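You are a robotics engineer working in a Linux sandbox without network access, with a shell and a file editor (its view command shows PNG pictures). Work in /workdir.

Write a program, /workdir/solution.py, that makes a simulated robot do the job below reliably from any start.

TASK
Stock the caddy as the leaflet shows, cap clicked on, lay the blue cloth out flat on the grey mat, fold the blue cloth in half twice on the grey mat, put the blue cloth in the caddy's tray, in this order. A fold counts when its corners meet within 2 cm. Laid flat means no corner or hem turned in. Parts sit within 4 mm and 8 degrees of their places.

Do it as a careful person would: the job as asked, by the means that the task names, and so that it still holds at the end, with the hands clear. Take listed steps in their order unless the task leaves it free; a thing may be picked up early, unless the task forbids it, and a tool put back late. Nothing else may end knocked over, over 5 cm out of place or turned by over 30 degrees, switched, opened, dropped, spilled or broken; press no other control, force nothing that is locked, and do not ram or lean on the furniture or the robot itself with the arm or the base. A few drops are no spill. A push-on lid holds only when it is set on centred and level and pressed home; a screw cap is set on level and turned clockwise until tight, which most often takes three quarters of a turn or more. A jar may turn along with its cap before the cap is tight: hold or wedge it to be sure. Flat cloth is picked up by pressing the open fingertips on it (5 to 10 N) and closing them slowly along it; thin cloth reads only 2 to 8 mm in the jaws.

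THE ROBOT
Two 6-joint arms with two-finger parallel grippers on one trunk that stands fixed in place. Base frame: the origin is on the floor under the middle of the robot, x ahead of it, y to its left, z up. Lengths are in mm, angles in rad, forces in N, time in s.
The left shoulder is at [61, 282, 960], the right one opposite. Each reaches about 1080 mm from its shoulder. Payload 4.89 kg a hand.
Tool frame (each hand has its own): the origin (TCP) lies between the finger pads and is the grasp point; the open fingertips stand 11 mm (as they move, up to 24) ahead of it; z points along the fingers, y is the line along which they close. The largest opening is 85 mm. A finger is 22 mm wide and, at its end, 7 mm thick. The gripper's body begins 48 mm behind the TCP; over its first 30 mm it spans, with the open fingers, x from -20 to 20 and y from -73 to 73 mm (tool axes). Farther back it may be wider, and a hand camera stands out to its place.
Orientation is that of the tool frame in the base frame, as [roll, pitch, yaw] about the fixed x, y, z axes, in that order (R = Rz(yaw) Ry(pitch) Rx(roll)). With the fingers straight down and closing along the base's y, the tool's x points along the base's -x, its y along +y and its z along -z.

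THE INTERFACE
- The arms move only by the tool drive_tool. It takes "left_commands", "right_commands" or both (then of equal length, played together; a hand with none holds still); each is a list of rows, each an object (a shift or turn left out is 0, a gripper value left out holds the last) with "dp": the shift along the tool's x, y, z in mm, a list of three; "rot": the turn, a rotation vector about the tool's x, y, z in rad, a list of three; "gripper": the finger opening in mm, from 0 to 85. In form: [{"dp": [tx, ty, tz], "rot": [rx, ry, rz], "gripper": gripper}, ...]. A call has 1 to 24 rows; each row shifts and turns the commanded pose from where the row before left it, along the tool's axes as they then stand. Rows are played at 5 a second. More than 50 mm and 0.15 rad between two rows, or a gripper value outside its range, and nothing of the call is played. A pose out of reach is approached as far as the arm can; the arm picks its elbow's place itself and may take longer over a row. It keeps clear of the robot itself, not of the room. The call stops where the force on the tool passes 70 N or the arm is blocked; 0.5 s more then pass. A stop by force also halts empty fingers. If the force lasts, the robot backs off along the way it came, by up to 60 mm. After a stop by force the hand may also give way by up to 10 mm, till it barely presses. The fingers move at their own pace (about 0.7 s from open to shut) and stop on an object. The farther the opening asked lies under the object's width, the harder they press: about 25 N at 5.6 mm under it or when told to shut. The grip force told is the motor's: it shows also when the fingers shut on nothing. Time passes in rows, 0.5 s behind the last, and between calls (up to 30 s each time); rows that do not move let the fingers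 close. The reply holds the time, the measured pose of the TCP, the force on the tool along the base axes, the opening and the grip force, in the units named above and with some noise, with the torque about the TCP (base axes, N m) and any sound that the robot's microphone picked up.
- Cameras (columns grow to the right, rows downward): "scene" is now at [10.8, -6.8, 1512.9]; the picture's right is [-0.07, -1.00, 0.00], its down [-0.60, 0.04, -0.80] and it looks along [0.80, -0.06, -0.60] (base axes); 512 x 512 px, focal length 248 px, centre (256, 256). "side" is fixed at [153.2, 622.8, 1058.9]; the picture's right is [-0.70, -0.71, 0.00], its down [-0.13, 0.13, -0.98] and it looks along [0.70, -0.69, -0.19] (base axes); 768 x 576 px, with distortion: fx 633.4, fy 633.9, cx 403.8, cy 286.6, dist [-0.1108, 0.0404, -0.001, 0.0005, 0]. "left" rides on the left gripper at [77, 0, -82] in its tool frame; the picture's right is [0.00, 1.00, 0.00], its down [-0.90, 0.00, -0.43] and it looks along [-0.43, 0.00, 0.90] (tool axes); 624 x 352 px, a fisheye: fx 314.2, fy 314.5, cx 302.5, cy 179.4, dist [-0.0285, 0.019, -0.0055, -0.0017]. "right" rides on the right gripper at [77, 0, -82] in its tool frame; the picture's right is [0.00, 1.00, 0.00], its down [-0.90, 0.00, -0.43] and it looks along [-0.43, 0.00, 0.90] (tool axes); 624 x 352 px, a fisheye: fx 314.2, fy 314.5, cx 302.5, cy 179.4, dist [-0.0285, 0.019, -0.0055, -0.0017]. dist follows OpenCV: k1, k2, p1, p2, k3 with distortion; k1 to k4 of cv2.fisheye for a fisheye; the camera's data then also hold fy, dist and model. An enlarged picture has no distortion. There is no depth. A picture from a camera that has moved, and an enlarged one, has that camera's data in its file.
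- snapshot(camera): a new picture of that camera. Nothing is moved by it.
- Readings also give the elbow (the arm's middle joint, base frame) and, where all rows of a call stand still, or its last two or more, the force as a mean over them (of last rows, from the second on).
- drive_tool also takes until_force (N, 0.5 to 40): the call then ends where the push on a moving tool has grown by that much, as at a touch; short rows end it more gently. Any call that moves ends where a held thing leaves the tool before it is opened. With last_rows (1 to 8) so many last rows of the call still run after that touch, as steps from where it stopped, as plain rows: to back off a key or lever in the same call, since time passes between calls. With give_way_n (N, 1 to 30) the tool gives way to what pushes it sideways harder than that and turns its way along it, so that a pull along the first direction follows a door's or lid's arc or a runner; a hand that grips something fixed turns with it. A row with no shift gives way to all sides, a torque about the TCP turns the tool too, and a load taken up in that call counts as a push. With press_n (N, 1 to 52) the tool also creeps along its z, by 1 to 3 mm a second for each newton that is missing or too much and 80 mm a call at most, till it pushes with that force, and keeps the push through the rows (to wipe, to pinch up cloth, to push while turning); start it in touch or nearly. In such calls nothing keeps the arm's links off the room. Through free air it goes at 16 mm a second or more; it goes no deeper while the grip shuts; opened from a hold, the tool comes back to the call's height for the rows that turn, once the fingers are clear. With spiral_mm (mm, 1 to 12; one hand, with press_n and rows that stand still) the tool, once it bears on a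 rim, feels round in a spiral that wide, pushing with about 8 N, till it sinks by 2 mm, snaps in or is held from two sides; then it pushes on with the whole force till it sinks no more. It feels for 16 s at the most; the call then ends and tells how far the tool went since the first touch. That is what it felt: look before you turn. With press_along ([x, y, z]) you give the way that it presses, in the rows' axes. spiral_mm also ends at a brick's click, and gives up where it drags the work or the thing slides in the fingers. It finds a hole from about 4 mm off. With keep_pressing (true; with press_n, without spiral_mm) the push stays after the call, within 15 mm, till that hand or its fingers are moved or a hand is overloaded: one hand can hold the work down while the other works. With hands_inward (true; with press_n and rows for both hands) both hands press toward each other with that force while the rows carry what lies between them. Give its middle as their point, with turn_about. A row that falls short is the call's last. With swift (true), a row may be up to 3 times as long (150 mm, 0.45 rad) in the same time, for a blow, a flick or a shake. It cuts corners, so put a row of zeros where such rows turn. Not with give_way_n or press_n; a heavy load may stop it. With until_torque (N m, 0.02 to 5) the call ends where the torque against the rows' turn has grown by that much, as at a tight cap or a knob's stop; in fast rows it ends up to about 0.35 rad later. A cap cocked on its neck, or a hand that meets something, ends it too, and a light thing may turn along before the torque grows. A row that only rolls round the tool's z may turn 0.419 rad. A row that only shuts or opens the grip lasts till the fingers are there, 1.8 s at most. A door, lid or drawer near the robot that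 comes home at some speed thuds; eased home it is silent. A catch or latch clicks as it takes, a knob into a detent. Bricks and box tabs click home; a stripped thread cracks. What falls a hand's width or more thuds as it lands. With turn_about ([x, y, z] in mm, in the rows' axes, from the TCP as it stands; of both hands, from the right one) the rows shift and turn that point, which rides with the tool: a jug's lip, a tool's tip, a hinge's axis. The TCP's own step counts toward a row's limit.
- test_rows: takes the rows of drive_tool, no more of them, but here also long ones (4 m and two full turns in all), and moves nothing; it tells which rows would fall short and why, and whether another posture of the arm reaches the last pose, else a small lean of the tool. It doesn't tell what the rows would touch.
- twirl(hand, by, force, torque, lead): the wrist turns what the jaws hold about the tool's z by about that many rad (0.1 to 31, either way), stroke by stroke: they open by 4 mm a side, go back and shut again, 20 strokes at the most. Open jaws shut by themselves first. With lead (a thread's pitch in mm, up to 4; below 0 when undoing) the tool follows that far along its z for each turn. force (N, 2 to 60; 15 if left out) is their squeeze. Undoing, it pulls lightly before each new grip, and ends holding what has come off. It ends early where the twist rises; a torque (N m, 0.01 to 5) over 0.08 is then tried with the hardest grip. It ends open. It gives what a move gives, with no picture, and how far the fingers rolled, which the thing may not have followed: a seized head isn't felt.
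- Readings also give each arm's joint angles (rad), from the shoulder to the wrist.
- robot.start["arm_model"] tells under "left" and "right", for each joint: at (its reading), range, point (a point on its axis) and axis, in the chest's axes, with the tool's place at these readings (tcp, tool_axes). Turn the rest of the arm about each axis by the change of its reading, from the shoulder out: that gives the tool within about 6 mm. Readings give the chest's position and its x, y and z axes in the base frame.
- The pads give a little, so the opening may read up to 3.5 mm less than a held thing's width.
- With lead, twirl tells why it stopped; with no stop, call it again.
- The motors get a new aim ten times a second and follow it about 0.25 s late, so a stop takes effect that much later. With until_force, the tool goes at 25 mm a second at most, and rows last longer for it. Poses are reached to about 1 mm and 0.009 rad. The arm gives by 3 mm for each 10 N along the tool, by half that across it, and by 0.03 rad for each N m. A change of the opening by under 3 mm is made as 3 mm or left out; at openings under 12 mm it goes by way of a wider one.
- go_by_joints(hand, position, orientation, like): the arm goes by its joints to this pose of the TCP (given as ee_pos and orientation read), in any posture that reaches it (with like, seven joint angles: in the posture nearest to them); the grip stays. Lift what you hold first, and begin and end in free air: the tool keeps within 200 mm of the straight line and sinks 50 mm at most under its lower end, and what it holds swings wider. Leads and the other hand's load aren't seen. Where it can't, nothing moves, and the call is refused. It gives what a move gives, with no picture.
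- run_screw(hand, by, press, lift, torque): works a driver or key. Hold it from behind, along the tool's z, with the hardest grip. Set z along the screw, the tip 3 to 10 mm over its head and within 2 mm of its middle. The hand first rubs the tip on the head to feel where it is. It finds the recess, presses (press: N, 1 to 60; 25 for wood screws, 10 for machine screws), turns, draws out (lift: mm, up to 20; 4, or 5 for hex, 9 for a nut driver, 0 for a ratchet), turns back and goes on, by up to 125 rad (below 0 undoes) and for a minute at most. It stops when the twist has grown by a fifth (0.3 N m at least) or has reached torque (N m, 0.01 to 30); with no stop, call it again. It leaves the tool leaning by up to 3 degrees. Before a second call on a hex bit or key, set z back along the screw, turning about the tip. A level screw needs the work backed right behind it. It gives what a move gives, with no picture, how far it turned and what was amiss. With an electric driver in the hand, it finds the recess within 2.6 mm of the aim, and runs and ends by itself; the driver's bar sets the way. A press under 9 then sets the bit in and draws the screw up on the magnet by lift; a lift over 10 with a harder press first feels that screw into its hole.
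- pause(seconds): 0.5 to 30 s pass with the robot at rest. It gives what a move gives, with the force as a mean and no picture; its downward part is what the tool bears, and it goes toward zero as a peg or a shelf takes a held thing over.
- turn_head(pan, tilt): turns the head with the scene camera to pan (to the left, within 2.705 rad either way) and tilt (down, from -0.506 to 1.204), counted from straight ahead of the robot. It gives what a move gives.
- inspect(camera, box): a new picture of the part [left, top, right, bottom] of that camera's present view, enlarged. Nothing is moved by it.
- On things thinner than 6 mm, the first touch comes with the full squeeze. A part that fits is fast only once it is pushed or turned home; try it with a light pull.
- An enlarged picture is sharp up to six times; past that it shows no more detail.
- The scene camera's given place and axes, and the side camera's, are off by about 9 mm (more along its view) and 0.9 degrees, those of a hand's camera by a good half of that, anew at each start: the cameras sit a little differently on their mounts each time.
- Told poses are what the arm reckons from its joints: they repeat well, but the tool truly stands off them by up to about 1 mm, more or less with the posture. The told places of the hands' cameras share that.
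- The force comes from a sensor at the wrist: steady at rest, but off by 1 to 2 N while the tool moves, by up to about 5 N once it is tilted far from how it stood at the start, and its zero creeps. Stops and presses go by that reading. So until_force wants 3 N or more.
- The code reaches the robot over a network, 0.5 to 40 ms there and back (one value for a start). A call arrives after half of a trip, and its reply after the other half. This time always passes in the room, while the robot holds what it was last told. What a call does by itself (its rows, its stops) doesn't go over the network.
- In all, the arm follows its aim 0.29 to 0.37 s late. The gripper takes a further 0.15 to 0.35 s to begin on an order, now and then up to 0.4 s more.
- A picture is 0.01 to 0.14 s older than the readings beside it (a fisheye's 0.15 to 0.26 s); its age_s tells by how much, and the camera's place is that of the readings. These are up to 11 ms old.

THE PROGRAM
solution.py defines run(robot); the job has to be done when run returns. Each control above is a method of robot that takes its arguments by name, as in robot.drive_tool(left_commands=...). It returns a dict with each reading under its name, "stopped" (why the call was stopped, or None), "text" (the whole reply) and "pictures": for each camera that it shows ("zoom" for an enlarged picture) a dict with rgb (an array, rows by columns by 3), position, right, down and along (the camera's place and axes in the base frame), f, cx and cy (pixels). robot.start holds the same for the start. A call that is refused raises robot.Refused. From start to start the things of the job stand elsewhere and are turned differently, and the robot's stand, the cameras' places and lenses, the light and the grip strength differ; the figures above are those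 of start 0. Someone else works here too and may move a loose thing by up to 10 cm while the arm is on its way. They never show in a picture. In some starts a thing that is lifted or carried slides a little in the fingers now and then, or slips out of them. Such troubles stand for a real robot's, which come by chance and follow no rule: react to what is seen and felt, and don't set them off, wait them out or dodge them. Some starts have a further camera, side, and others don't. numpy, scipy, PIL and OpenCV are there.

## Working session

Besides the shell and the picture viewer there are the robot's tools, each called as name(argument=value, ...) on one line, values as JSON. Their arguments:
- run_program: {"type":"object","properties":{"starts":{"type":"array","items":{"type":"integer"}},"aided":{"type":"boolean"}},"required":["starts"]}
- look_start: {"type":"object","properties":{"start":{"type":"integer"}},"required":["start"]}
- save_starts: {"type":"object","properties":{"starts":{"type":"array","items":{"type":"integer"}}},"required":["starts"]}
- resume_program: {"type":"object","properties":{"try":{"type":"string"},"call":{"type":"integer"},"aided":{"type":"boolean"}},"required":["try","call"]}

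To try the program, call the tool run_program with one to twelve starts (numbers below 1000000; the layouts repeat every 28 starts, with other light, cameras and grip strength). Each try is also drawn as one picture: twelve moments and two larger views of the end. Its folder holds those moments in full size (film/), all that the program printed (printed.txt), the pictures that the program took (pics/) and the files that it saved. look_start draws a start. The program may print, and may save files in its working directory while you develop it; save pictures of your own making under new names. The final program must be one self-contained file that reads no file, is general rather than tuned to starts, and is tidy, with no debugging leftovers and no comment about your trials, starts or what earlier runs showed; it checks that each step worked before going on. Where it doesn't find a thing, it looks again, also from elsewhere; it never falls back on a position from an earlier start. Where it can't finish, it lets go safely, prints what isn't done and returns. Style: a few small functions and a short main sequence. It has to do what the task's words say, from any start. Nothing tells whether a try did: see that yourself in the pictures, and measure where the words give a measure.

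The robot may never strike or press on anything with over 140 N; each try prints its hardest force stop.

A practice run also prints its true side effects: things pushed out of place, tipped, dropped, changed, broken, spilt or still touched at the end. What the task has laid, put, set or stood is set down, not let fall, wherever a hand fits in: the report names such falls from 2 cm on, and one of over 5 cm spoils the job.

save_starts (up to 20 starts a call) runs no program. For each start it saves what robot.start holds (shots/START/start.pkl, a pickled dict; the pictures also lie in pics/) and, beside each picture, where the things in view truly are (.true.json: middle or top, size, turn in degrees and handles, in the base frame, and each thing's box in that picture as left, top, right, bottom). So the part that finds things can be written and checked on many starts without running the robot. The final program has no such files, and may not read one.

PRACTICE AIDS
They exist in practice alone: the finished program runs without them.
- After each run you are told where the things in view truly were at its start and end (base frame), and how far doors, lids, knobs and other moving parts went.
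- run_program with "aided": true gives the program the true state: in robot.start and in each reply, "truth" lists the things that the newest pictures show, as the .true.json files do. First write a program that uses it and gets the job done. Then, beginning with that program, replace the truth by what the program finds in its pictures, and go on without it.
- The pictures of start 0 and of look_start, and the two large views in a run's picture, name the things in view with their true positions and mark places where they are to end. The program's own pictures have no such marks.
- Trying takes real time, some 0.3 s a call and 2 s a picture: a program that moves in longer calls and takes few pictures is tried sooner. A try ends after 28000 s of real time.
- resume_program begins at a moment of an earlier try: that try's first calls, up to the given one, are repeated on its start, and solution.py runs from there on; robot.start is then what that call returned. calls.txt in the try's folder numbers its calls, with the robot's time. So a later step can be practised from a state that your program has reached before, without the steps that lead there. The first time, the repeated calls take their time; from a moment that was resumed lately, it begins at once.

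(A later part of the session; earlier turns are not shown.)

```bash
cd /workdir; cat src/30_calib.py src/50_room.py
```

```text
# ---------------------------------------------------------------- the mat, and the cameras' true seats

def warmth(rgb):
    """Above 0.2 on the wooden table, near or under 0 on grey, white and blue things."""
    return (rgb[..., 0] - rgb[..., 2]) / (rgb.sum(-1) + 12)


def find_table(view, level):
    """The outline of the wooden top in the head's picture."""
    points = grid(np.array([900.0, 0.0, level]), (600, 900), 4)
    wood = largest(ndimage.binary_closing(opened(warmth(view.sample(points)) > 0.17, 3), iterations=6))
    return cv2.convexHull(points[wood][:, :2].astype(np.float32)) if wood.sum() > 1000 else None


def within(outline, p):
    """How far a point lies inside an outline."""
    return cv2.pointPolygonTest(outline, (float(p[0]), float(p[1])), True)


def guess_mat(view):
    """The mat in the head's picture: the big dark grey square within the wooden top."""
    level = 750.0
    table = find_table(view, level)
    if table is None:
        return None
    points = grid(np.array([900.0, 0.0, level]), (600, 900), 4)
    rgb = np.nan_to_num(view.sample(points))
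    corners = ((table - points[0, 0, :2]) / 4)[..., ::-1].astype(np.int32)
    on_table = cv2.fillConvexPoly(np.zeros(points.shape[:2], np.uint8), corners, 1) > 0
    dark = rgb[..., 0] < np.median(rgb[on_table & (warmth(rgb) > 0.17), 0])
    grey = largest(opened(on_table & dark & (abs(warmth(rgb)) < 0.14), 11))
    if grey.sum() < 2000:
        return None
    corners = cv2.boxPoints(cv2.minAreaRect(points[grey][:, :2].astype(np.float32)))
    scale = MAT_SIDE / (np.sqrt(grey.sum()) * 4)
    if not 0.75 < scale < 1.35:
        return None
    centre = view.position + (at_height(corners.mean(0), level) - view.position) * scale
    return Place(centre, wrap(angle_of(corners[1] - corners[0]), np.pi / 2))


def white_balance(view, mat):
    """Colour gains that give the mat its true, slightly cool grey."""
    grey = np.nanmedian(view.sample(grid(mat.centre, 130, 10)), (0, 1))
    return grey[1] * np.array([0.97, 1.0, 1.08]) / grey


def mat_edges(view, mat, reach):
    """Points of the mat's edges in one view, as sight lines in the camera's axes, with their sides."""
    sides = np.repeat(np.arange(4), 38)
    out = np.array([heading(mat.angle + k * np.pi / 2) for k in sides])
    along = np.tile(np.linspace(-0.46, 0.46, 38) * MAT_SIDE, 4)
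    points = mat.centre + out * MAT_SIDE / 2 + np.cross(UP, out) * along[:, None]
    steps = np.arange(-reach - 6, reach + 6.1, 0.5)
    rgb = view.sample(points[:, None] + out[:, None] * steps[:, None])
    rays, found = [], []
    for k in np.flatnonzero(np.isfinite(rgb).all((1, 2))):
        red = rgb[k, :, 0] - rgb[k, :, 2]
        i = 12 + np.argmax(ndimage.gaussian_filter1d(red, 3, order=1)[12:-12])
        inner, outer = rgb[k, i - 12:i - 7].mean(0), rgb[k, i + 8:i + 13].mean(0)
        if abs(warmth(inner)) < 0.14 and warmth(outer) - warmth(inner) > 0.15 and inner.sum() > 0.3 * outer.sum():
            low, high = inner[0] - inner[2], outer[0] - outer[2]
            edge = steps[i] - 0.5 * np.sum((red[i - 8:i + 9] - low) / (high - low) - 0.5)
            rays.append(unit(points[k] + out[k] * edge - view.position) @ view.axes)
            found.append(sides[k])
    return np.reshape(rays, (-1, 3)), np.array(found, int)


def calibrate(views, mat, mat_doubt, mount_doubt):
    """Fits one camera's seat and the mat's place to its edges in several views.
    Returns the mount, the mat and the number of edge points that fit."""
    prior = np.r_[np.zeros(6), mat.centre, mat.angle, 0.0]
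    doubt = np.r_[np.repeat(mount_doubt, 3), mat_doubt, 0.3]

    def misfit(x, edges):
        errors = [3 * (x - prior) / doubt]
        for view, (rays, sides) in zip(views, edges):
            view.seat(x[:6])
            points = view.onto(view.position + rays @ view.axes.T, x[8])
            out = np.array([heading(x[9] + k * np.pi / 2) for k in range(4)])[sides]
            gap = np.sum((points - x[6:9]) * out, -1) - MAT_SIDE / 2
            errors.append((gap / view.pixel_size(points) - x[10]) / 0.5)
        return errors

    def robust(x, edges):
        first, *rest = misfit(x, edges)
        rest = np.concatenate(rest)
        return np.r_[first, np.sign(rest) * np.sqrt(softness ** 2 * np.log1p((rest / softness) ** 2))]

    x = prior.copy()
    for reach, softness in ((40, 12.0), (12, 4.0), (4, 1.5)):
        for view in views:
            view.seat(x[:6])
        edges = [mat_edges(view, Place(x[6:9], x[9]), reach) for view in views]
        x = least_squares(robust, x, x_scale=doubt, args=(edges,)).x
    return x[:6], Place(x[6:9], x[9]), int(np.sum(abs(np.concatenate(misfit(x, edges)[1:])) < 3))


def find_edge(views, mat):
    """The table's edge before the mat, from views that look down past it; its heading points into the table."""
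    along, back = np.arange(-180, 181, 10.0), MAT_SIDE / 2 + np.arange(4, 80, 0.5)
    points = placed(mat, np.stack(np.broadcast_arrays(-back, along[:, None], 0.0), -1))
    found = []
    for view in views:
        for line, rgb in zip(points, view.sample(points)):
            warm = ndimage.gaussian_filter1d(warmth(rgb), 2)
            beyond = warm < 0.6 * warm[:8].mean()
            if beyond.any() and warm[:8].min() > 0.17 and view.position[0] > line[np.argmax(beyond), 0]:
                found.append(line[np.argmax(beyond), :2])
    if len(found) < 20:
        return None
    line = cv2.fitLine(np.float32(found), cv2.DIST_L1, 0, 0.01, 0.01)[:, 0]
    return Place(at_height(line[2:], mat.centre[2]), wrap(angle_of(line) + np.pi / 2, np.pi))
# ---------------------------------------------------------------- what is on the table

HOVER = 150.0                                   # TCP over the table, with the fingers clear of all parts


class Room:
    def __init__(self, mat, table):
        self.mat, self.table = mat, table
        self.level = mat.centre[2]
        self.caddy = None
        self.cloth = mat.centre                 # where the cloth was last seen or put
        self.tried = []                         # tips of the cloth that were of no use
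        self.lies = {}                          # where each loose part was last seen or put
        self.seated = []
        self.walls, self.heap = [], []          # balls for the leaflet, and for the cloth

    def home(self, part):
        """Where a part belongs."""
        return Lie(placed(self.caddy, at_height(SOCKETS[part.socket], FLOOR + CAP_SEAT * (part is CAP))), UP)

    def balls(self, but=None, paint=None):
        """The parts and the sockets as balls; with a paint, only the pieces that have it."""
        lies = {**self.lies, **{part: self.home(part) for part in self.seated}}
        balls = [ball for part, lie in lies.items() if part is not but for ball in part.balls(lie, paint)]
        if paint in ("white", None):
            balls += [(*placed(self.caddy, at - UP * r), r) for at, (_, r) in zip(SOCKETS, SOCKET_RADII)]
        if paint is None:
            balls += [(*placed(self.caddy, top - UP * 4), 4) for top, _ in OUTLINE]
        return balls

    def level_at(self, p):
        """The height of what lies under a point: the table, or the caddy's floor."""
        x, y, _ = (p - self.caddy.centre) @ turn(UP * self.caddy.angle)
        return self.level + FLOOR * bool(-108 < x < 158 and abs(y) < 108)


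def rest(rig, *hands):
    """Takes hands up and out of the head's view; one that the other was in the way of goes again."""
    for hand in hands * 2:
        if np.linalg.norm(rig.pose(hand).p - rest_pose(hand).p) > 20:
            rig.move(hand, *rig.over(hand, rest_pose(hand), 940), step=48)


def camera_over(hand, target, height, yaws):
    """A pose in reach from which the hand's camera sees a point in the middle of its picture."""
    poses = []
    for lean in (0.0, 0.2, 0.4, 0.6):
        for yaw in yaws:
            R = facing_down(yaw, lean)
            sight = R @ unit([-0.3, 0, 1])
            poses.append(Pose(target + sight * height / sight[2] - R @ [77, 0, -82], R))
    return next((pose for pose in poses if slack(hand, pose) > 0 and pose.p[0] > 450), None)


def sightings(rig, room, first=None):
    """Yields views of the table, each with the middle and reach of the patch that it shows:
    from the head, and then from the hands."""
    patches = [room.mat.centre + [40, dy, 0] for dy in (400, 0, -400, 800, -800)]
    patches = [patch for patch in patches if within(room.table, patch) > 80]
    if first is not None:
        patches.sort(key=lambda patch: np.linalg.norm(patch - first))
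    rest(rig, *HANDS)
    for patch in patches:
        yield rig.look("scene", at=grid(patch + UP * 20, 270, 270)), patch, 270
    for patch in patches:
        hand = "left" if patch[1] > 0 else "right"
        for yaw in (0.0, -SIDE[hand]):
            pose = camera_over(hand, patch, 400, [yaw])
            if pose and rig.move(hand, *rig.over(hand, pose, room.level + 250), grip=85, exact=True):
                yield rig.look(hand), patch, 270
        rest(rig, hand)


def note_clutter(room, view, patch, reach):
    """Notes the cloth, and the foot of the standing leaflet, as things to keep clear of."""
    points = grid(patch + [60, 0, 0], (reach + 60, reach), 6)
    rgb = view.sample(points)
    on_mat = abs((points - room.mat.centre) @ turn(UP * room.mat.angle))[..., :2].max(-1) < MAT_SIDE / 2 + 8
    pale = ndimage.binary_closing((painted("white", rgb) > 0.3) & ~on_mat, iterations=2)
    pale = ndimage.binary_opening(pale, np.ones((25, 6)))
    foot = pale & ~np.roll(pale, 1, 0) & (np.linalg.norm(points - room.caddy.centre, axis=-1) > 210)
    heap = view.onto(points[opened(painted("blue", rgb) > 0.5, 3)][::3], room.level + 22)
    room.heap = [b for b in room.heap if abs(b[1] - patch[1]) > reach] + [np.r_[p, 10] for p in heap]
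    room.walls = [b for b in room.walls if abs(b[1] - patch[1]) > reach] + \
                 [np.r_[p + UP * z, 4] for p in points[foot][::2] for z in range(10, 270, 30)]


def spot(room, part, view, near, reach, lying=False, needed=0.4):
    """Looks for a loose part in one view and notes it; tells how well it fits there, or 0."""
    view = only_table(view, room.table, room.level, room.balls(but=part, paint=part.body))
    near = at_height(near, room.level_at(near))
    lie, score = find_standing(part, view, near, reach)
    if lying and score < 0.55:
        fallen, fit = find_lying(part, view, near, reach)
        lie, score = (fallen, fit) if fit > score + 0.15 else (lie, score)
    trace("spot", part.name, lie, score)
    if score > needed:
        room.lies[part] = lie
    return score * (score > needed)


def survey(rig, room):
    """Looks over the table till all loose parts are found; the clearest sight of each counts."""
    fits = {part: 0.4 for part in SEARCH_ORDER if part not in room.seated}
    room.lies.clear()
    for view, patch, reach in sightings(rig, room):
        from_head = view.position[0] < 300
        if from_head:
            note_clutter(room, view, patch, reach)
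        for part, fit in fits.items():
            if fit < 0.55:
                fits[part] = spot(room, part, view, patch, reach, lying=True, needed=fit) or fit
        if min(fits.values()) > (0.55 if from_head else 0.4):
            return


def survey_caddy(rig, room):
    first = room.caddy.centre if room.caddy else room.mat.centre - [0, 400, 0]
    for view, patch, reach in sightings(rig, room, first):
        caddy, score = find_caddy(view, patch, reach)
        trace("caddy", caddy, score)
        if score > 0.6:
            room.caddy = caddy
            return
    raise Trouble("the caddy is not found")


def touch_table(rig, hand, spot):
    """The table's height, felt with the shut fingertips."""
    start = Pose(spot + UP * (tip_ahead(0) + 45), facing_down(0))
    rig.move(hand, *rig.over(hand, start, spot[2] + 220), grip=0)
    for depth, step in ((100, 5), (8, 1)):
        rig.move(hand, raised(rig.pose(hand), -depth), step=step, until_force=4)
        if not rig.reading["stopped"]:
            raise Trouble("the table is not felt")
        level = rig.pose(hand).p[2] - tip_ahead(0) + 0.3 * max(0, rig.reading[hand + "_wrist_force"][2])
        rig.move(hand, raised(rig.pose(hand), 4))
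    return level


def get_bearings(rig):
    """Finds the mat and the table's height, and by them how the three cameras truly sit."""
    rest(rig, *HANDS)
    for pan, tilt in ((-0.05, 0.72), (0.3, 0.6), (-0.4, 0.6), (0, 0.95)):
        rig.turn_head(pan, tilt)
        mat = guess_mat(rig.lens("scene"))
        if mat is not None:
            break
    else:
        raise Trouble("the mat is not found")
    overview = rig.look("scene", at=grid(mat.centre, 270, 270))
    _, mat, _ = calibrate([overview], mat, [100, 100, 50, 0.3], (3, 0.005))
    mat = Place(at_height(mat.centre, touch_table(rig, "right", placed(mat, (-80, -60, 0)))), mat.angle)
    found = []
    for hand in ("right", "left"):
        views, s = [], SIDE[hand]
        for dx, dy, height, yaw in ((-90, 0, 290, 0), (-150, -120, 165, 1.57), (-150, 160, 165, -1.57),
                                    (30, 150, 165, -2.6), (40, 140, 165, 0)):
            pose = Pose(placed(mat, (dx, s * dy, height)), facing_down(s * yaw))
            if slack(hand, pose) > 0 and rig.move(hand, *rig.over(hand, pose, mat.centre[2] + HOVER), grip=85, exact=True):
                views.append(rig.look(hand))
        rest(rig, hand)
        rig.mounts[hand], place, support = calibrate(views, mat, [50, 50, 0.3, 0.1], (5, 0.009))
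        trace("calib", hand, rig.mounts[hand], place, support)
        if support < 100:
            raise Trouble("the mat's edges are not seen")
        found.append(place)
        rig.gains[hand] = white_balance(views[0], place)
    mat = Place(at_height(np.mean([place.centre for place in found], 0), mat.centre[2]),
                np.mean([place.angle for place in found]))
    rig.mounts["scene"], _, _ = calibrate([overview], mat, [0.3, 0.3, 0.3, 0.001], (9, 0.016))
    rig.gains["scene"] = white_balance(overview, mat)
    return Room(mat, find_table(rig.lens("scene"), mat.centre[2]))
```

```bash
cd /workdir; cat src/70_seecloth.py src/75_cloth.py
```

```text
# ---------------------------------------------------------------- seeing the cloth

CLOTH_SIDE = 295.0
Corner = namedtuple("Corner", "p inward angle index")


def cloth_outline(view, centre, reach):
    """The cloth's outline on the table, counterclockwise, as points 2 mm apart; None if it doesn't show."""
    points = grid(centre + UP * 2, reach, 1.0)
    mask = ~opened(~largest(opened(painted("blue", view.sample(points)) > 0.5, 3)), 7)
    if mask.sum() < 400:
        return None
    ring = max(cv2.findContours(mask.astype(np.uint8), cv2.RETR_EXTERNAL, cv2.CHAIN_APPROX_NONE)[0], key=len)[:, 0]
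    ring = ndimage.gaussian_filter1d(points[ring[:, 1], ring[:, 0]], 1.5, axis=0, mode="wrap") - UP * 2
    ring = ring[::1 if area_of(ring) > 0 else -1]
    run = np.r_[0, np.cumsum(np.linalg.norm(np.diff(ring, axis=0), axis=1))]
    return np.column_stack([np.interp(np.arange(0, run[-1], 2.0), run, values) for values in ring.T])


def cloth_along(view, centre, direction, half):
    """How much of a strip through a point is cloth, for each mm along a direction."""
    points = centre + UP * 2 + grid(0 * UP, half, 1.0) @ turn(UP * angle_of(direction)).T
    return np.mean(painted("blue", view.sample(points)) > 0.5, 1)


def edge_in(view, edge, inward):
    """Where a close view shows the cloth's edge next to a point; None if it is not there."""
    cloth = cloth_along(view, edge, inward, (20, 8))
    trace("pinch edge", edge[:2], 20.5 - cloth.sum())
    return edge + inward * (20.5 - cloth.sum()) if cloth[0] < 0.5 < cloth[-1] else None


def area_of(outline):
    return np.cross(outline, np.roll(outline, -1, 0))[:, 2].sum() / 2


def corners_of(outline, widest=2.2, arm=14):
    """The places where an outline turns sharply outward."""
    before, after = (unit(np.roll(outline, k, 0) - outline + 1e-9) for k in (arm, -arm))
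    angles = np.arctan2(np.cross(after, before)[:, 2], np.sum(after * before, 1)) % (2 * np.pi)
    sharp = (angles == ndimage.minimum_filter1d(angles, 2 * arm + 1, mode="wrap")) & (angles < widest)
    return [Corner(outline[i], unit(before[i] + after[i]), angles[i], i) for i in np.flatnonzero(sharp)]


def see_cloth(rig, room, hands=HANDS):
    """The cloth's whole outline, seen from the head with the free hands out of the way."""
    def look_at(centre):
        rest(rig, *hands)
        outline = cloth_outline(rig.look("scene", at=grid(centre, 270, 270)), centre, 270)
        if outline is not None:
            room.cloth = at_height((outline.min(0) + outline.max(0)) / 2, room.level)
        return outline if outline is not None and abs(outline - centre).max() < 262 else None

    for _ in range(2):
        outline = look_at(room.cloth)
        if outline is not None:
            return outline
    for view, patch, reach in sightings(rig, room, room.cloth):
        outline = cloth_outline(view, patch, reach)
        if outline is not None:
            look_at(outline.mean(0))
            outline = look_at(room.cloth)
        if outline is not None:
            return outline
    raise Trouble("the cloth is not found")


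def free_hems(outline, corner):
    """The whole hems that an outline shows next to a point, the likeliest first; each is a corner for either hand."""
    hems = []
    corners = corners_of(outline, 2.45) if corner is not None else []
    for a in corners:
        for b in corners:
            length, off = np.linalg.norm(b.p - a.p), min(np.linalg.norm(c.p - corner) for c in (a, b))
            if 0.75 < length / CLOTH_SIDE < 1.08 and off < 45:
                between_them = np.roll(outline, -a.index, 0)[:(b.index - a.index) % len(outline)]
                bulge = np.cross(between_them - a.p, unit(b.p - a.p))[:, 2]
                fault = max(bulge.max(), -0.5 * bulge.min()) + 0.3 * abs(length - CLOTH_SIDE) + \
                    25 * (abs(a.angle - np.pi / 2) + abs(b.angle - np.pi / 2))
                trace("hem", a.p[:2], b.p[:2], length, a.angle, b.angle, bulge.min(), bulge.max(), fault)
                hems.append((fault, {"right": a, "left": b}))
    return [hem for fault, hem in sorted(hems, key=lambda hem: hem[0]) if fault < 75]


def quad_of(outline):
    """The four-sided figure that fits an outline: its corners, counterclockwise, and for each
    how far the outline strays from it there."""
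    box = cv2.boxPoints(cv2.minAreaRect(outline[:, :2].astype(np.float32)))
    quad = np.array([at_height(p, outline[0, 2]) for p in box])
    quad = quad[::1 if area_of(quad) > 0 else -1]
    for _ in range(2):
        hems = unit(np.roll(quad, -1, 0) - quad)
        depth = np.cross(hems[:, None], outline - quad[:, None])[..., 2]
        nearest = np.argmin(depth, 0)
        lines = [cv2.fitLine(outline[nearest == k, :2].astype(np.float32), cv2.DIST_L1, 0, 0.01, 0.01)[:, 0]
                 if np.sum(nearest == k) > 9 else np.r_[hems[k, :2], quad[k, :2]] for k in range(4)]
        for k, (a, b) in enumerate(zip(np.roll(lines, 1, 0), lines)):
            quad[k, :2] = a[2:] + a[:2] * np.linalg.lstsq(np.c_[a[:2], -b[:2]], b[2:] - a[2:], rcond=None)[0][0]
    distances = np.linalg.norm(outline - quad[:, None], axis=-1)
    strays = [max(distances[k].min(), abs(depth.min(0))[np.argmin(distances, 0) == k].max(initial=0)) for k in range(4)]
    return quad, np.array(strays)


def sides_of(quad):
    return np.linalg.norm(np.roll(quad, -1, 0) - quad, axis=1)
# ---------------------------------------------------------------- handling the cloth

# A pinch is a point for the fingertips, a yaw and a sway (the level direction and angle by which the fingers
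# are swung). The cloth's ridge between the jaws runs along heading(yaw).
Pinch = namedtuple("Pinch", "p yaw sway", defaults=[0 * UP])
OUTWARD = {hand: -SIDE[hand] * np.pi / 2 for hand in HANDS}     # yaws of hands side by side, with their cameras apart
LAYER = 1.05                                                    # the cloth's thickness


def tips_at(pinch, opening=0, lean=0.0, sway=0 * UP):
    R = turn(np.cross(pinch.sway + sway, UP)) @ facing_down(pinch.yaw, lean)
    return Pose(pinch.p + UP * (abs(R[2, :2]) @ [11, opening / 2 + 7]) - tip_ahead(opening) * R[:, 2], R)


def pinch_pose(room, hand, pinch, opening=30):
    """The hand's pose with its fingertips on the table at a pinch; None if that is out of reach or hemmed in."""
    for lean in sorted(np.linspace(-0.4, 0.4, 9), key=abs):
        pose = tips_at(pinch._replace(p=at_height(pinch.p, room.level_at(pinch.p))), opening, lean)
        if slack(hand, raised(pose, 70)) > 3:
            return pose if abs(pinch.yaw) < 2.65 and clearance(pose, opening, room.balls() + room.walls) > 3 else None
    return None


def carrying_pose(hand, pinch):
    """The hand's pose with its fingertips at a pinch in the air, leaning outward as far as the reach needs."""
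    outward = unit(at_height(pinch.p - [60, 420 * SIDE[hand], 0], 0))
    poses = [tips_at(pinch, sway=lean * outward) for lean in np.arange(0, 1.0, 0.05)]
    return next((pose for pose in poses if slack(hand, pose) > 8), poses[-1])


def tip_of(rig, hand):
    pose = rig.pose(hand)
    return pose.p + tip_ahead(0) * pose.R[:, 2]


def span_of(rig):
    return np.linalg.norm((tip_of(rig, "left") - tip_of(rig, "right"))[:2])


def abreast(middle, angle, span):
    """Pinches for both hands, a span apart on a line turned from the y axis by an angle, their ridges along it."""
    return {hand: Pinch(middle + SIDE[hand] * span / 2 * heading(angle + np.pi / 2), OUTWARD[hand] + angle) for hand in HANDS}


def turned(rig, pinches, middle, swing=0.0, sway=1.0):
    """Pinches as far apart as the hands now are, round a new middle, turned by an angle and with part of their sway."""
    R, half = turn(UP * swing), at_height(tip_of(rig, "left") - tip_of(rig, "right"), 0) / 2
    return {hand: Pinch(middle + SIDE[hand] * R @ half, pinch.yaw + swing, sway * R @ pinch.sway) for hand, pinch in pinches.items()}


def shift_row(rig, hand, shift, **more):
    return {"dp": (rig.pose(hand).R.T @ shift).tolist(), **more}


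def lift(rig, hands, height, step=20):
    """Takes hands straight up, as far as they reach."""
    poses = {hand: raised(rig.pose(hand), height) for hand in hands}
    for hand, pose in poses.items():
        if slack(hand, pose) < 8:
            poses[hand] = carrying_pose(hand, Pinch(tip_of(rig, hand) + UP * height, yaw_of(pose.R)))
    return rig.follow(poses, step=step)


def hover(rig, room, pinches):
    """Brings the hands over their pinches; returns what each hand's camera sees round its pinch, or None."""
    poses = {hand: pinch_pose(room, hand, pinch) for hand, pinch in pinches.items()}
    if None in poses.values():
        return None
    ways = {hand: rig.over(hand, raised(pose, 70), room.level + HOVER) for hand, pose in poses.items()}
    if not rig.follow(*({hand: way[min(k, len(way) - 1)] for hand, way in ways.items()} for k in range(3)), grip=70, step=48):
        return None
    rig.drive({hand: [{}] for hand in pinches})
    return {hand: rig.look(hand, at=grid(pinch.p, 55, 55)) for hand, pinch in pinches.items()}


def touch_down(rig, room, pinches, opening, force):
    """Sets the fingertips on the cloth at pinches; tells whether they got there."""
    poses = {hand: pinch_pose(room, hand, pinch, opening) for hand, pinch in pinches.items()}
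    return (None not in poses.values()
            and rig.follow({hand: raised(pose, 45) for hand, pose in poses.items()}, grip=opening, exact=True)
            and rig.follow({hand: raised(pose, 6) for hand, pose in poses.items()}, step=12)
            and rig.drive({hand: [{}] * 9 for hand in poses}, press_n=force))


def holds_cloth(rig, *hands):
    return all(1.0 < rig.width(hand) < 16 for hand in hands) and "left the tool" not in str(rig.reading["stopped"])


def pinch_up(rig, room, pinches, openings=(30, 36), force=7):
    """Presses the open fingertips on the cloth and closes them slowly, a second time where a hand has missed;
    tells whether both hands hold it."""
    hands = list(pinches)
    for opening in openings:
        if not touch_down(rig, room, {hand: pinches[hand] for hand in hands}, opening, force):
            return False
        rig.drive({hand: [{"gripper": float(g)} for g in (*range(opening - 6, 4, -6), 0, 0)] for hand in hands}, press_n=force)
        rig.drive({hand: [{}] * 6 for hand in hands}, press_n=2)
        trace("pinch", {hand: (rig.width(hand), rig.squeeze(hand)) for hand in hands})
        firm = 0.93 * max(map(rig.squeeze, HANDS))
        hands = [hand for hand in hands if not holds_cloth(rig, hand) or rig.width(hand) < 1.8 and rig.squeeze(hand) < firm]
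        if not hands:
            return True
    return holds_cloth(rig, *pinches)


def sweep(rig, *stops, step=20, **options):
    """Moves the pinching hands through stops, each a pinch for each hand; tells whether they still hold the cloth."""
    there = rig.follow(*({hand: carrying_pose(hand, pinch) for hand, pinch in stop.items()} for stop in stops),
                       step=step, **options)
    return there and holds_cloth(rig, *stops[0])


def laying_way(room, end, travel, length, brush=None, landing=((1, 18), (14, 4))):
    """The way of a held edge that wipes the hanging hem back, lays the cloth down and drags it on till over an end.
    The hem is wiped over the table's edge, or else brushed along the top for a given way. The edge comes down
    backward, so that the flap outside the jaws is brushed outward."""
    if brush is None:
        back = next(back for back in range(0, 900, 4) if within(room.table, end - travel * back) < -40)
        wipe = (back, length + 15), (back, length - 35)
    else:
        wipe = (length + brush, length + 10), (length, length - 16)
    return [at_height(end - travel * back, room.level + height) for back, height in (*wipe, (30, 36), (0, 26), *landing)]


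def lift_off(rig, room, hands):
    lift(rig, hands, 45, step=15)
    lift(rig, hands, max(5, room.level + HOVER - min(rig.pose(hand).p[2] for hand in hands)), step=30)


def release(rig, room, hands, drag=0 * UP):
    """Opens the hands pressed on the cloth, which smooths out their pinches, drags it taut and takes them up."""
    rig.drive({hand: [{}] * 7 for hand in hands}, press_n=5)
    rig.drive({hand: [shift_row(rig, hand, drag / 9, gripper=opening) for opening in (10, 14, 18, 22, 26, 30, 34, 34, 34)] + [{}] * 2
               for hand in hands}, press_n=5)
    lift_off(rig, room, hands)


def give_up(rig, room, hands):
    """Lets down on the mat whatever of the cloth the hands still hold."""
    holders = [hand for hand in hands if 1.0 < rig.width(hand) < 16]
    trace("pinch", "give up", holders)
    if holders and max(tip_of(rig, hand)[2] for hand in holders) > room.level + 60:
        rest(rig, *(hand for hand in hands if hand not in holders))
        room.cloth = placed(room.mat, (-30, 30, 0))
        way = laying_way(room, room.cloth - [0, 110, 0], -heading(np.pi / 2), 300, 0)
        offsets = {hand: at_height(tip_of(rig, hand) - np.mean([tip_of(rig, h) for h in holders], 0), 0) for hand in holders}
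        sweep(rig, *({hand: Pinch(p + offsets[hand], yaw_of(rig.pose(hand).R), 0.4 * heading(OUTWARD[hand])) for hand in holders}
                     for p in way))
    if holders:
        release(rig, room, holders)
    lift_off(rig, room, [hand for hand in hands if rig.pose(hand).p[2] < room.level + HOVER - 10] or hands)
```

```bash
cd /workdir; cat src/78_flat.py src/80_fold.py; cat dev/res.py dev/build.sh dev/spy.py /tmp/m4.py
```

```text
# ---------------------------------------------------------------- laying the cloth flat

def shift_of(view, corner):
    """How far a corner of the cloth lies from where it was seen, by a close view; None if it is no longer there."""
    outline = cloth_outline(view, corner.p, 60)
    if outline is None:
        return None
    near = outline[np.linalg.norm(outline - corner.p, axis=1) < 25]
    depth = (near - corner.p) @ corner.inward
    trace("corner", corner.p[:2], len(near) and near[np.argmin(depth)] - corner.p)
    if not len(near) or depth.min() < -20:
        return None
    return near[depth < depth.min() + 1].mean(0) - corner.p


def pinch_corners(rig, room, corners, pinches):
    """Pinches the cloth with both hands, if a close look shows that the corners next to them have not moved."""
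    views = hover(rig, room, pinches)
    shifts = {hand: views and shift_of(views[hand], corner) for hand, corner in corners.items()}
    if any(shift is None for shift in shifts.values()):
        return False
    return pinch_up(rig, room, {hand: pinch._replace(p=pinch.p + np.clip(shifts.get(hand, 0), -4, 4)) for hand, pinch in pinches.items()})


def hem_grips(outline, reach=130):
    """The outline's tips, the likeliest true corner first, each with two points just inside the edge that runs
    from it: one next to it and one further on."""
    hull, middle = cv2.convexHull(outline[:, :2].astype(np.float32)), outline.mean(0)
    grips = []
    for tip in corners_of(outline, 2.6):
        for way in (1, -1):
            ring = np.roll(outline, -tip.index, 0)[::way]
            far = np.argmax(np.linalg.norm(ring - tip.p, axis=1) > reach)
            if 8 < far < len(ring) - 9:
                points = [ring[k] + 12 * np.cross(UP, way * unit(ring[k + 8] - ring[k - 8])) for k in (11, far)]
                fault = 40 * tip.angle - np.linalg.norm(tip.p - middle) + np.mean([within(hull, p) for p in ring[:far + 8]])
                grips.append((fault, tip, *points, way))
    return [grip[1:] for grip in sorted(grips, key=lambda grip: grip[0])]


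def stretch(rig, most):
    """Draws the hands apart till the cloth is taut between them."""
    way = unit(tip_of(rig, "left") - tip_of(rig, "right")) * (most - span_of(rig)) / 2
    rig.follow({hand: Pose(rig.pose(hand).p + SIDE[hand] * way, rig.pose(hand).R) for hand in HANDS}, step=1.8, until_force=3)
    trace("stretch", span_of(rig), most)
    rig.drive({hand: [shift_row(rig, hand, -1.5 * SIDE[hand] * unit(way))] for hand in HANDS})


def draw_out(rig, pinches, swing, stops, sway):
    """Lifts the pinched cloth, turns it by an angle, stretches it and lays it down along stops, the hands
    keeping a part of their sway; tells whether they still hold it."""
    if not lift(rig, HANDS, 170):
        return False
    start, end = at_height(tip_of(rig, "left") + tip_of(rig, "right"), 2 * stops[0][2]) / 2, stops[0]
    way = [turned(rig, pinches, start + t * (end - start) + 25 * UP, t * swing, 1 + t * (sway - 1)) for t in (0.25, 0.5, 0.75, 1)]
    if not sweep(rig, *way):
        return False
    stretch(rig, CLOTH_SIDE - 28)
    return sweep(rig, *(turned(rig, way[-1], p) for p in stops))


def open_out(rig, room, outline):
    """Lifts the cloth by a corner and by one of its hems, so that the other hem hangs free, and lays it down with
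    that hem to one side. Returns where the corner was laid, or None."""
    for tip, corner, edge, way in hem_grips(outline):
        left, right = sorted((corner, edge), key=lambda p: -p[1])
        hand, angle = "left" if corner is left else "right", angle_of(left - right) - np.pi / 2
        yaws = {h: np.clip(OUTWARD[h] + angle, -2.6, 2.6) for h in HANDS}
        pinches = {h: Pinch(p, yaws[h], 0.4 * heading(yaws[h])) for h, p in zip(HANDS, (left, right))}
        if all(pinch_pose(room, *item) for item in pinches.items()) and \
                all(np.linalg.norm(tip.p - p) > 45 for p in room.tried):
            break
    else:
        room.tried = []
        return None
    room.tried.append(tip.p)
    if pinch_corners(rig, room, {hand: tip}, pinches):
        final, away = room.mat.angle - SIDE[hand] * 0.12, way * SIDE[hand] < 0
        travel = heading(final) * (1 if away else -1)
        room.cloth = placed(room.mat, (-45, 38, 0))
        stops = laying_way(room, room.cloth + 115 * travel, travel, CLOTH_SIDE - 20, None if away else 50)
        if draw_out(rig, pinches, final - angle, stops, 1):
            room.tried, laid = [], at_height(tip_of(rig, hand), room.level)
            release(rig, room, HANDS, 26 * travel)
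            return laid + 26 * travel + turn(UP * (final - angle)) @ (tip.p - corner)
    return give_up(rig, room, HANDS)


def corner_pinches(hem):
    """Pinches next to a hem's corners, their ridges along it; where one hand stands behind the other, both lean ahead."""
    along = unit(hem["left"].p - hem["right"].p)
    yaws = {hand: OUTWARD[hand] + wrap(angle_of(along) - np.pi / 2) for hand in HANDS}
    return {hand: Pinch(corner.p - 18 * SIDE[hand] * along + V["inset"] * np.cross(UP, along),
                        yaws[hand] if abs(yaws[hand]) < 2.3 else wrap(yaws[hand] + np.pi), V["lean"] * along[0] * along)
            for hand, corner in hem.items()}


def spread(rig, room, hem):
    """Lifts the cloth by the corners of a hem and draws it over the table's edge onto the mat, that hem leading."""
    pinches = corner_pinches(hem)
    if pinch_corners(rig, room, hem, pinches):
        travel, swing = heading(room.mat.angle), wrap(room.mat.angle + np.pi / 2 - angle_of(hem["left"].p - hem["right"].p))
        room.cloth = placed(room.mat, (-38, 34, 0))
        if draw_out(rig, pinches, swing, laying_way(room, room.cloth + travel * (CLOTH_SIDE / 2 - 48), travel, CLOTH_SIDE - 40), 0):
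            return release(rig, room, HANDS, 38 * travel)
    give_up(rig, room, HANDS)


def iron(rig, room, corner, inward):
    """Smooths a corner: one fingertip holds the cloth down while the other slides out over the corner."""
    hand = "left" if corner[1] > room.cloth[1] else "right"
    pinch = Pinch(corner + 58 * inward, wrap(angle_of(inward) + np.pi / 2, np.pi))
    trace("iron", hand, corner[:2])
    rest(rig, *(other for other in HANDS if other != hand))
    views = hover(rig, room, {hand: pinch})
    if views and cloth_along(views[hand], pinch.p, inward, (12, 10)).min() > 0.9 and touch_down(rig, room, {hand: pinch}, 0, 4):
        openings = np.arange(0, 66, 6.0)
        rig.drive({hand: [shift_row(rig, hand, (a - b) / 2 * inward + (tip_ahead(b) - tip_ahead(a)) * UP, gripper=b)
                          for a, b in zip(openings, openings[1:])] + [{}] * 2}, press_n=4)
    lift_off(rig, room, [hand])


def on_mat(room, points, margin=3):
    return abs((points - room.mat.centre) @ turn(UP * room.mat.angle))[:, :2].max() < MAT_SIDE / 2 - margin


def open_hems(outline, quad, strays):
    """The hems of a cloth that lies open, the one with the neatest corners first; of equal ones, a side hem."""
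    corners = []
    for p in quad:
        inward = unit(quad.mean(0) - p)
        depth = (outline - p) @ inward
        corners.append(Corner(outline[depth < depth.min() + 1].mean(0), inward, np.pi / 2, np.argmin(depth)))
    faults = np.maximum(strays, 5) + np.roll(np.maximum(strays, 5), -1) + 3 * unit(np.roll(quad, -1, 0) - quad)[:, 1]
    return [{"right": corners[k], "left": corners[(k + 1) % 4]} for k in np.argsort(faults)]


def within_reach(room, hem):
    return (unit(hem["left"].p - hem["right"].p)[1] > -0.35
            and all(pinch_pose(room, *item) for item in corner_pinches(hem).items()))


def lay_flat(rig, room):
    """Works on the cloth till it lies open and square on the mat, with no corner turned in; returns its corners."""
    laid, ironed = None, False
    for _ in range(V.get("rounds", 14)):
        outline = see_cloth(rig, room)
        quad, strays = quad_of(outline)
        area, short = area_of(outline) / CLOTH_SIDE ** 2, sides_of(quad) < 0.965 * CLOTH_SIDE
        trace("state", area, sides_of(quad), strays)
        squared = abs(wrap(angle_of(quad[1] - quad[0]) - room.mat.angle, np.pi / 2)) < 0.2
        faulty = (strays > 7) | (short | np.roll(short, 1)) & (quad[:, 0] > quad[:, 0].mean())
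        if area > 0.92 and squared and on_mat(room, quad) and strays.max() < 18:
            if not faulty.any() and not short.any():
                return quad
            if faulty.any() and not ironed:
                for corner in quad[faulty]:
                    iron(rig, room, corner, unit(quad.mean(0) - corner))
                ironed = True
                continue
        hems = open_hems(outline, quad, strays + 6 * faulty) if area > 0.8 else free_hems(outline, laid)
        hem = next((hem for hem in hems if within_reach(room, hem)), None)
        laid, ironed = spread(rig, room, hem) if hem else open_out(rig, room, outline), False
    raise Trouble("the cloth doesn't lie flat")
# ---------------------------------------------------------------- folding the cloth

def middles_of(quad, direction):
    """The middles of a four-sided figure's sides, counterclockwise from the one farthest in a direction."""
    middles = (quad + np.roll(quad, -1, 0)) / 2
    return np.roll(middles, -np.argmax(middles @ heading(direction)), 0)


def slip_off(rig, room, hands, travel, lip):
    """Lets go of a crease: the jaws open ahead, and the rear finger brushes the pinched lip over."""
    shifts = [3 * travel, 6 * travel, 0 * UP, 0 * UP] + [lip / 3 * travel + dz * UP for dz in (0, 2, 6)]
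    rig.drive({hand: [shift_row(rig, hand, shift, gripper=26 if k else 14) for k, shift in enumerate(shifts)] for hand in hands})
    lift_off(rig, room, hands)


def pinch_middles(rig, room, pinches, **how):
    """Pinches a ridge from the middle of one edge to the middle of the other, once more where the halves turn out
    unequal. Tells whether both hands hold the cloth."""
    across = unit(pinches["left"].p - pinches["right"].p)
    along, views = np.cross(across, UP), hover(rig, room, pinches)
    for hand, pinch in pinches.items():
        edge = views and edge_in(views[hand], pinch.p, -SIDE[hand] * across)
        if edge is None:
            return False
        pinches[hand] = pinch._replace(p=edge - V["edge"][hand] * SIDE[hand] * across)
    if not pinch_up(rig, room, pinches, **how):
        return False
    for hand, pinch in pinches.items():
        for _ in range(2):
            at = at_height(tip_of(rig, hand), room.level)
            cloth = cloth_along(rig.look(hand), at - 10 * SIDE[hand] * across, along, (175, 15))
            uneven = cloth[-75:].sum() - cloth[:75].sum()
            trace("pinch uneven", hand, at[:2], cloth[:75].sum() + 100, cloth[-75:].sum() + 100, uneven)
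            if abs(uneven) < V["uneven"]:
                break
            release(rig, room, [hand])
            if not pinch_up(rig, room, {hand: pinch._replace(p=at + 12 * np.sign(uneven) * along)}, **how):
                return False
    return True


def deepen_grip(rig, hand):
    """Lifts the pinched ridge a little, so that the layer under it arches too, and grips both lower down."""
    low = rig.pose(hand)
    lift(rig, HANDS, V["tent"], step=6)
    peek(rig, hand)
    rig.drive({hand: [{"gripper": V["open"]}] + [{}] * 2})
    peek(rig, hand)
    rig.move(hand, Pose(low.p + V["out"] * at_height(-low.R[:, 2], 0) / np.linalg.norm(low.R[:2, 2]) + V["above"] * UP, low.R), step=6)
    peek(rig, hand)
    rig.drive({hand: [{"gripper": float(g)} for g in (*range(V["open"] - 6, 4, -6), 0, 0, 0, 0, 0)]})
    trace("pinch deep", rig.width(hand), rig.squeeze(hand))
    peek(rig, hand)
    return holds_cloth(rig, hand)


def lay_folded(rig, room, pinches, centre):
    """Lifts the line between two pinches till the halves hang, turns it square to the table's edge, and lays the
    halves down round a centre with their crease leading."""
    travel, length, room.cloth = heading(room.mat.angle), CLOTH_SIDE / 2 - 15, centre
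    swing = wrap(room.mat.angle + np.pi / 2 - angle_of(pinches["left"].p - pinches["right"].p))
    stops = laying_way(room, centre + travel * (length - CLOTH_SIDE / 4), travel, length, landing=[(-6, 9)])
    start = at_height(tip_of(rig, "left") + tip_of(rig, "right"), 2 * stops[0][2] + 10) / 2
    way = [turned(rig, pinches, start + t * (stops[0] - start), t * swing) for t in (0, 0.25, 0.5, 0.75, 1)]
    if sweep(rig, *way, step=12) and peek(rig, "left") and sweep(rig, *(turned(rig, way[-1], p) for p in stops[1:]), step=12):
        peek(rig, "left")
        return slip_off(rig, room, HANDS, travel, 15)
    give_up(rig, room, HANDS)


def fold_once(rig, room, quad):
    """Folds the open cloth by the middles of its side hems."""
    far, left, near, right = middles_of(quad, room.mat.angle)
    pinches = {}
    for hand, middle, other in (("left", left, right), ("right", right, left)):
        rucked = max(0, CLOTH_SIDE - 2 * np.linalg.norm(quad - middle, axis=1).min())
        pinches[hand] = Pinch(middle + 0.4 * rucked * unit(far - near), angle_of(other - middle))
    if pinch_middles(rig, room, pinches):
        return lay_folded(rig, room, pinches, placed(room.mat, (-95, 10, 0)))
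    give_up(rig, room, HANDS)


def fold_again(rig, room, quad):
    """Folds the strip by the middles of its loose hems and of its crease; the hands lean apart."""
    crease, _, loose, _ = middles_of(quad, room.mat.angle)
    ahead = unit(crease - loose)
    near, far = HANDS[::V["mirror"]]
    V["edge"] = {near: V["near"], far: 16}
    pinches = {near: Pinch(loose, angle_of(ahead), 0.4 * ahead), far: Pinch(crease, angle_of(ahead), -0.2 * ahead)}
    if pinch_middles(rig, room, pinches, openings=V["openings"], force=V["force"]):
        return lay_folded(rig, room, pinches, placed(room.mat, (-90, 0, 0)))
    give_up(rig, room, HANDS)


def pinch_edge(rig, room, hand, edge, inward, layers):
    """Takes up the layers at an edge of the cloth: one finger holds them down while the other, tilted down to the
    mat, pushes the edge to it. Tells whether the hand holds cloth."""
    gather, opening = V["gather"], 38
    pinch = Pinch(edge + (gather - opening / 2) * inward, angle_of(inward) + SIDE[hand] * np.pi / 2, layers * LAYER / (gather + 7) * inward)
    views = hover(rig, room, {hand: pinch})
    seen = views and edge_in(views[hand], edge, inward)
    if seen is None or not touch_down(rig, room, {hand: pinch._replace(p=pinch.p + seen - edge)}, opening, 10):
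        return False
    rig.drive({hand: [row for g in np.linspace(opening, 0, 8)[1:-1]
                      for row in ({"gripper": float(g)}, shift_row(rig, hand, inward * opening / 14))]}, press_n=10)
    rig.drive({hand: [{"gripper": 0}] + [{}] * 5}, press_n=2)
    trace("pinch", hand, rig.width(hand), rig.squeeze(hand))
    return holds_cloth(rig, hand)


def folded_to(rig, room, length, width):
    """The cloth's corners if it lies on the mat as a neat rectangle of this size, else None."""
    outline = see_cloth(rig, room)
    quad, strays = quad_of(outline)
    sides = np.sort(sides_of(quad))
    trace("gaps", area_of(outline) / length / width, sides_of(quad), strays)
    neat = abs(sides - [width, width, length, length]).max() < 24 and strays.max() < 20
    return quad if neat and on_mat(room, quad) else None


def put_in_tray(rig, room, quad):
    """Draws the packet by its crease over the tray's wall, so that its loose hems always trail."""
    edge, _, back, _ = middles_of(quad, room.mat.angle - np.pi / 2)
    if pinch_edge(rig, room, "right", edge, unit(back - edge), 4):
        way = [Pinch(placed(room.caddy, (-5, y, z)), room.caddy.angle) for y, z in ((170, 55), (60, 60), (-20, 40), (-52, FLOOR + 9))]
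        if lift(rig, ["right"], 35, step=10) and sweep(rig, *({"right": pinch} for pinch in way), step=10):
            room.cloth = room.caddy.centre
            return slip_off(rig, room, ["right"], heading(room.caddy.angle - np.pi / 2), 14)
    give_up(rig, room, ["right"])
"""python3 dev/res.py RUN main.py -> builds solution.py with restore() for that run"""
import sys,re,subprocess
import numpy as np
run,main=sys.argv[1:3]
L=open(f'/workdir/runs/{run}/log.txt').read().split('\n')
tab=next(l for l in L if l.startswith('## table'))
m=[eval(x) for x in re.findall(r'\[[^\]]*,[^\]]*\]',tab)][:3]
g=next(l for l in L if l.startswith('## gains'))[9:]
def place(l):
    a=re.search(r'\(\[([^\]]*)\], ([-\d.]+)\)',l); return [float(x) for x in a[1].split()],float(a[2])
mats=[place(l) for l in L if l.startswith('## calib')]
mat=(np.mean([x[0] for x in mats],0).tolist(),float(np.mean([x[1] for x in mats])))
cad=[place(l) for l in L if l.startswith('## caddy')][-1]
code=f'''
def restore(robot):
    spy = Spy(robot)
    spy.start = dict(robot.start); spy.start["pictures"] = {{c: robot.snapshot(camera=c)["pictures"][c] for c in ("scene", "left", "right")}}
    rig = Rig(spy)
    rig.mounts = dict(zip(("scene", "left", "right"), map(np.array, {m})))
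    rig.gains = {{k: np.array(v) for k, v in {g}.items()}}
    room = Room(Place(np.array({mat[0]}), {mat[1]}), find_table(rig.lens("scene"), {mat[0][2]}))
    room.caddy = Place(np.array({cad[0]}), {cad[1]})
    trace("table", *{m}); trace("gains", {g})
    trace("calib", room.mat); trace("caddy", room.caddy)
    return rig, room
'''
open('/tmp/_res.py','w').write(code+open(main).read())
subprocess.run(['bash','/workdir/dev/build.sh','/tmp/_res.py'])
#!/bin/bash
# usage: build.sh main.py
cd /workdir; : > solution.py
for f in src/*.py dev/spy.py "$@"; do cat $f >> solution.py; printf "\n\n" >> solution.py; done
python3 -c "import ast;ast.parse(open('solution.py').read())"; wc -l solution.py

# ---------------------------------------------------------------- dev only
import time as _time, pickle as _pickle, traceback as _tb, sys as _sys
np.set_printoptions(precision=2, suppress=True, linewidth=200)
_LOG = []
def _fmt(a):
    if isinstance(a, (float, np.floating)): return f"{a:.3f}"
    if isinstance(a, tuple): return "(" + ", ".join(_fmt(x) for x in a) + ")"
    return str(a)
def trace(*a):
    with open("log.txt", "a") as f: f.write("## " + " ".join(_fmt(x) for x in a) + "\n")
class Spy:
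    def __init__(s, robot):
        s.r = robot; s.start = robot.start; s.Refused = robot.Refused; s.n = 0; s.truth = {}
        open("log.txt", "w").close(); s.note(robot.start)
    def note(s, r):
        out = ""
        for t in r.get("truth", []) or []:
            key = [t.get(k) for k in ("centre", "tilt", "own_corners", "lies_open", "top_z") if k in t]
            if s.truth.get(t["name"], [None])[0] != key and key: out += f"      T {t['name']} {key}\n"
            s.truth[t["name"]] = (key, t)
        return out
    def __getattr__(s, name):
        def call(**kw):
            s.n += 1
            r = getattr(s.r, name)(**kw)
            line = f"{s.n} {r.get('time_s')} {name[:5]} " + " ".join(f"{k.replace('_commands', '')}={len(v) if 'commands' in k else v}" for k, v in kw.items())
            for h in ("left", "right"):
                if h + "_commands" in kw or kw.get("hand") == h:
                    line += f" {h[0]}{r[h+'_ee_pos']} F{r[h+'_wrist_force']} w{r[h+'_gripper_width']} g{r[h+'_grasp_force']}"
            if name not in ("snapshot", "inspect"):
                note = r["text"].split("time_s")[0].strip()
                extra = {k: v for k, v in r.items() if k not in s.start and k != "truth" and "joints allow" not in k and "mean force" not in k}
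                if note or r["stopped"] or extra: line += f" !! {(r['stopped'] or '')[:110]} | {note.replace(r['stopped'] or '@', '')} {extra or ''}"
            with open("log.txt", "a") as f: f.write(line + "\n" + s.note(r))
            return r
        return call
def peek(rig, *hands):
    if V.get("peek"):
        c = (tip_of(rig, "left") + tip_of(rig, "right")) / 2 if span_of(rig) < 330 else tip_of(rig, hands[0])
        if not hands: rig.look("scene", at=grid(c - UP * 40, 150, 150))
        for h in hands: rig.look(h, at=grid(tip_of(rig, h) - UP * 20, 50, 50))
    return True
V = {"rounds": 8, "inset": 24, "lean": 0.5, "in": 12, "reach": 130, "uneven": 15, "share": 0.33}
def cloth_job(rig, room):
    fold_once(rig, room, lay_flat(rig, room))
    quad = folded_to(rig, room, CLOTH_SIDE, CLOTH_SIDE / 2)
    if quad is None: return
    fold_again(rig, room, quad)
    quad = folded_to(rig, room, CLOTH_SIDE / 2, CLOTH_SIDE / 2)
    if quad is None: return
    put_in_tray(rig, room, quad)
    outline = see_cloth(rig, room); quad, strays = quad_of(outline)
    trace("tray", sides_of(quad), strays)
    print("done", rig.reading["time_s"])
def run(robot):
    rig = Rig(Spy(robot))
    k = int(round(abs(robot.start["left_ee_pos"][0]) * 10))
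    V.update(({"reach": 138, "in": 12}, {"reach": 130, "in": 24})[k % 2]); V["share"] = (0.36, 0.27)[k // 2 % 2]
    try:
        room = get_bearings(rig)
        trace("table", rig.mounts["scene"].round(5).tolist(), rig.mounts["left"].round(5).tolist(), rig.mounts["right"].round(5).tolist())
        trace("gains", {k: np.round(v, 3).tolist() for k, v in rig.gains.items()})
        trace("flat variant", V)
        survey_caddy(rig, room)
        room.cloth = room.mat.centre + [-50, 300, 0]
        cloth_job(rig, room)
    except Trouble as e:
        print("trouble", e)
```

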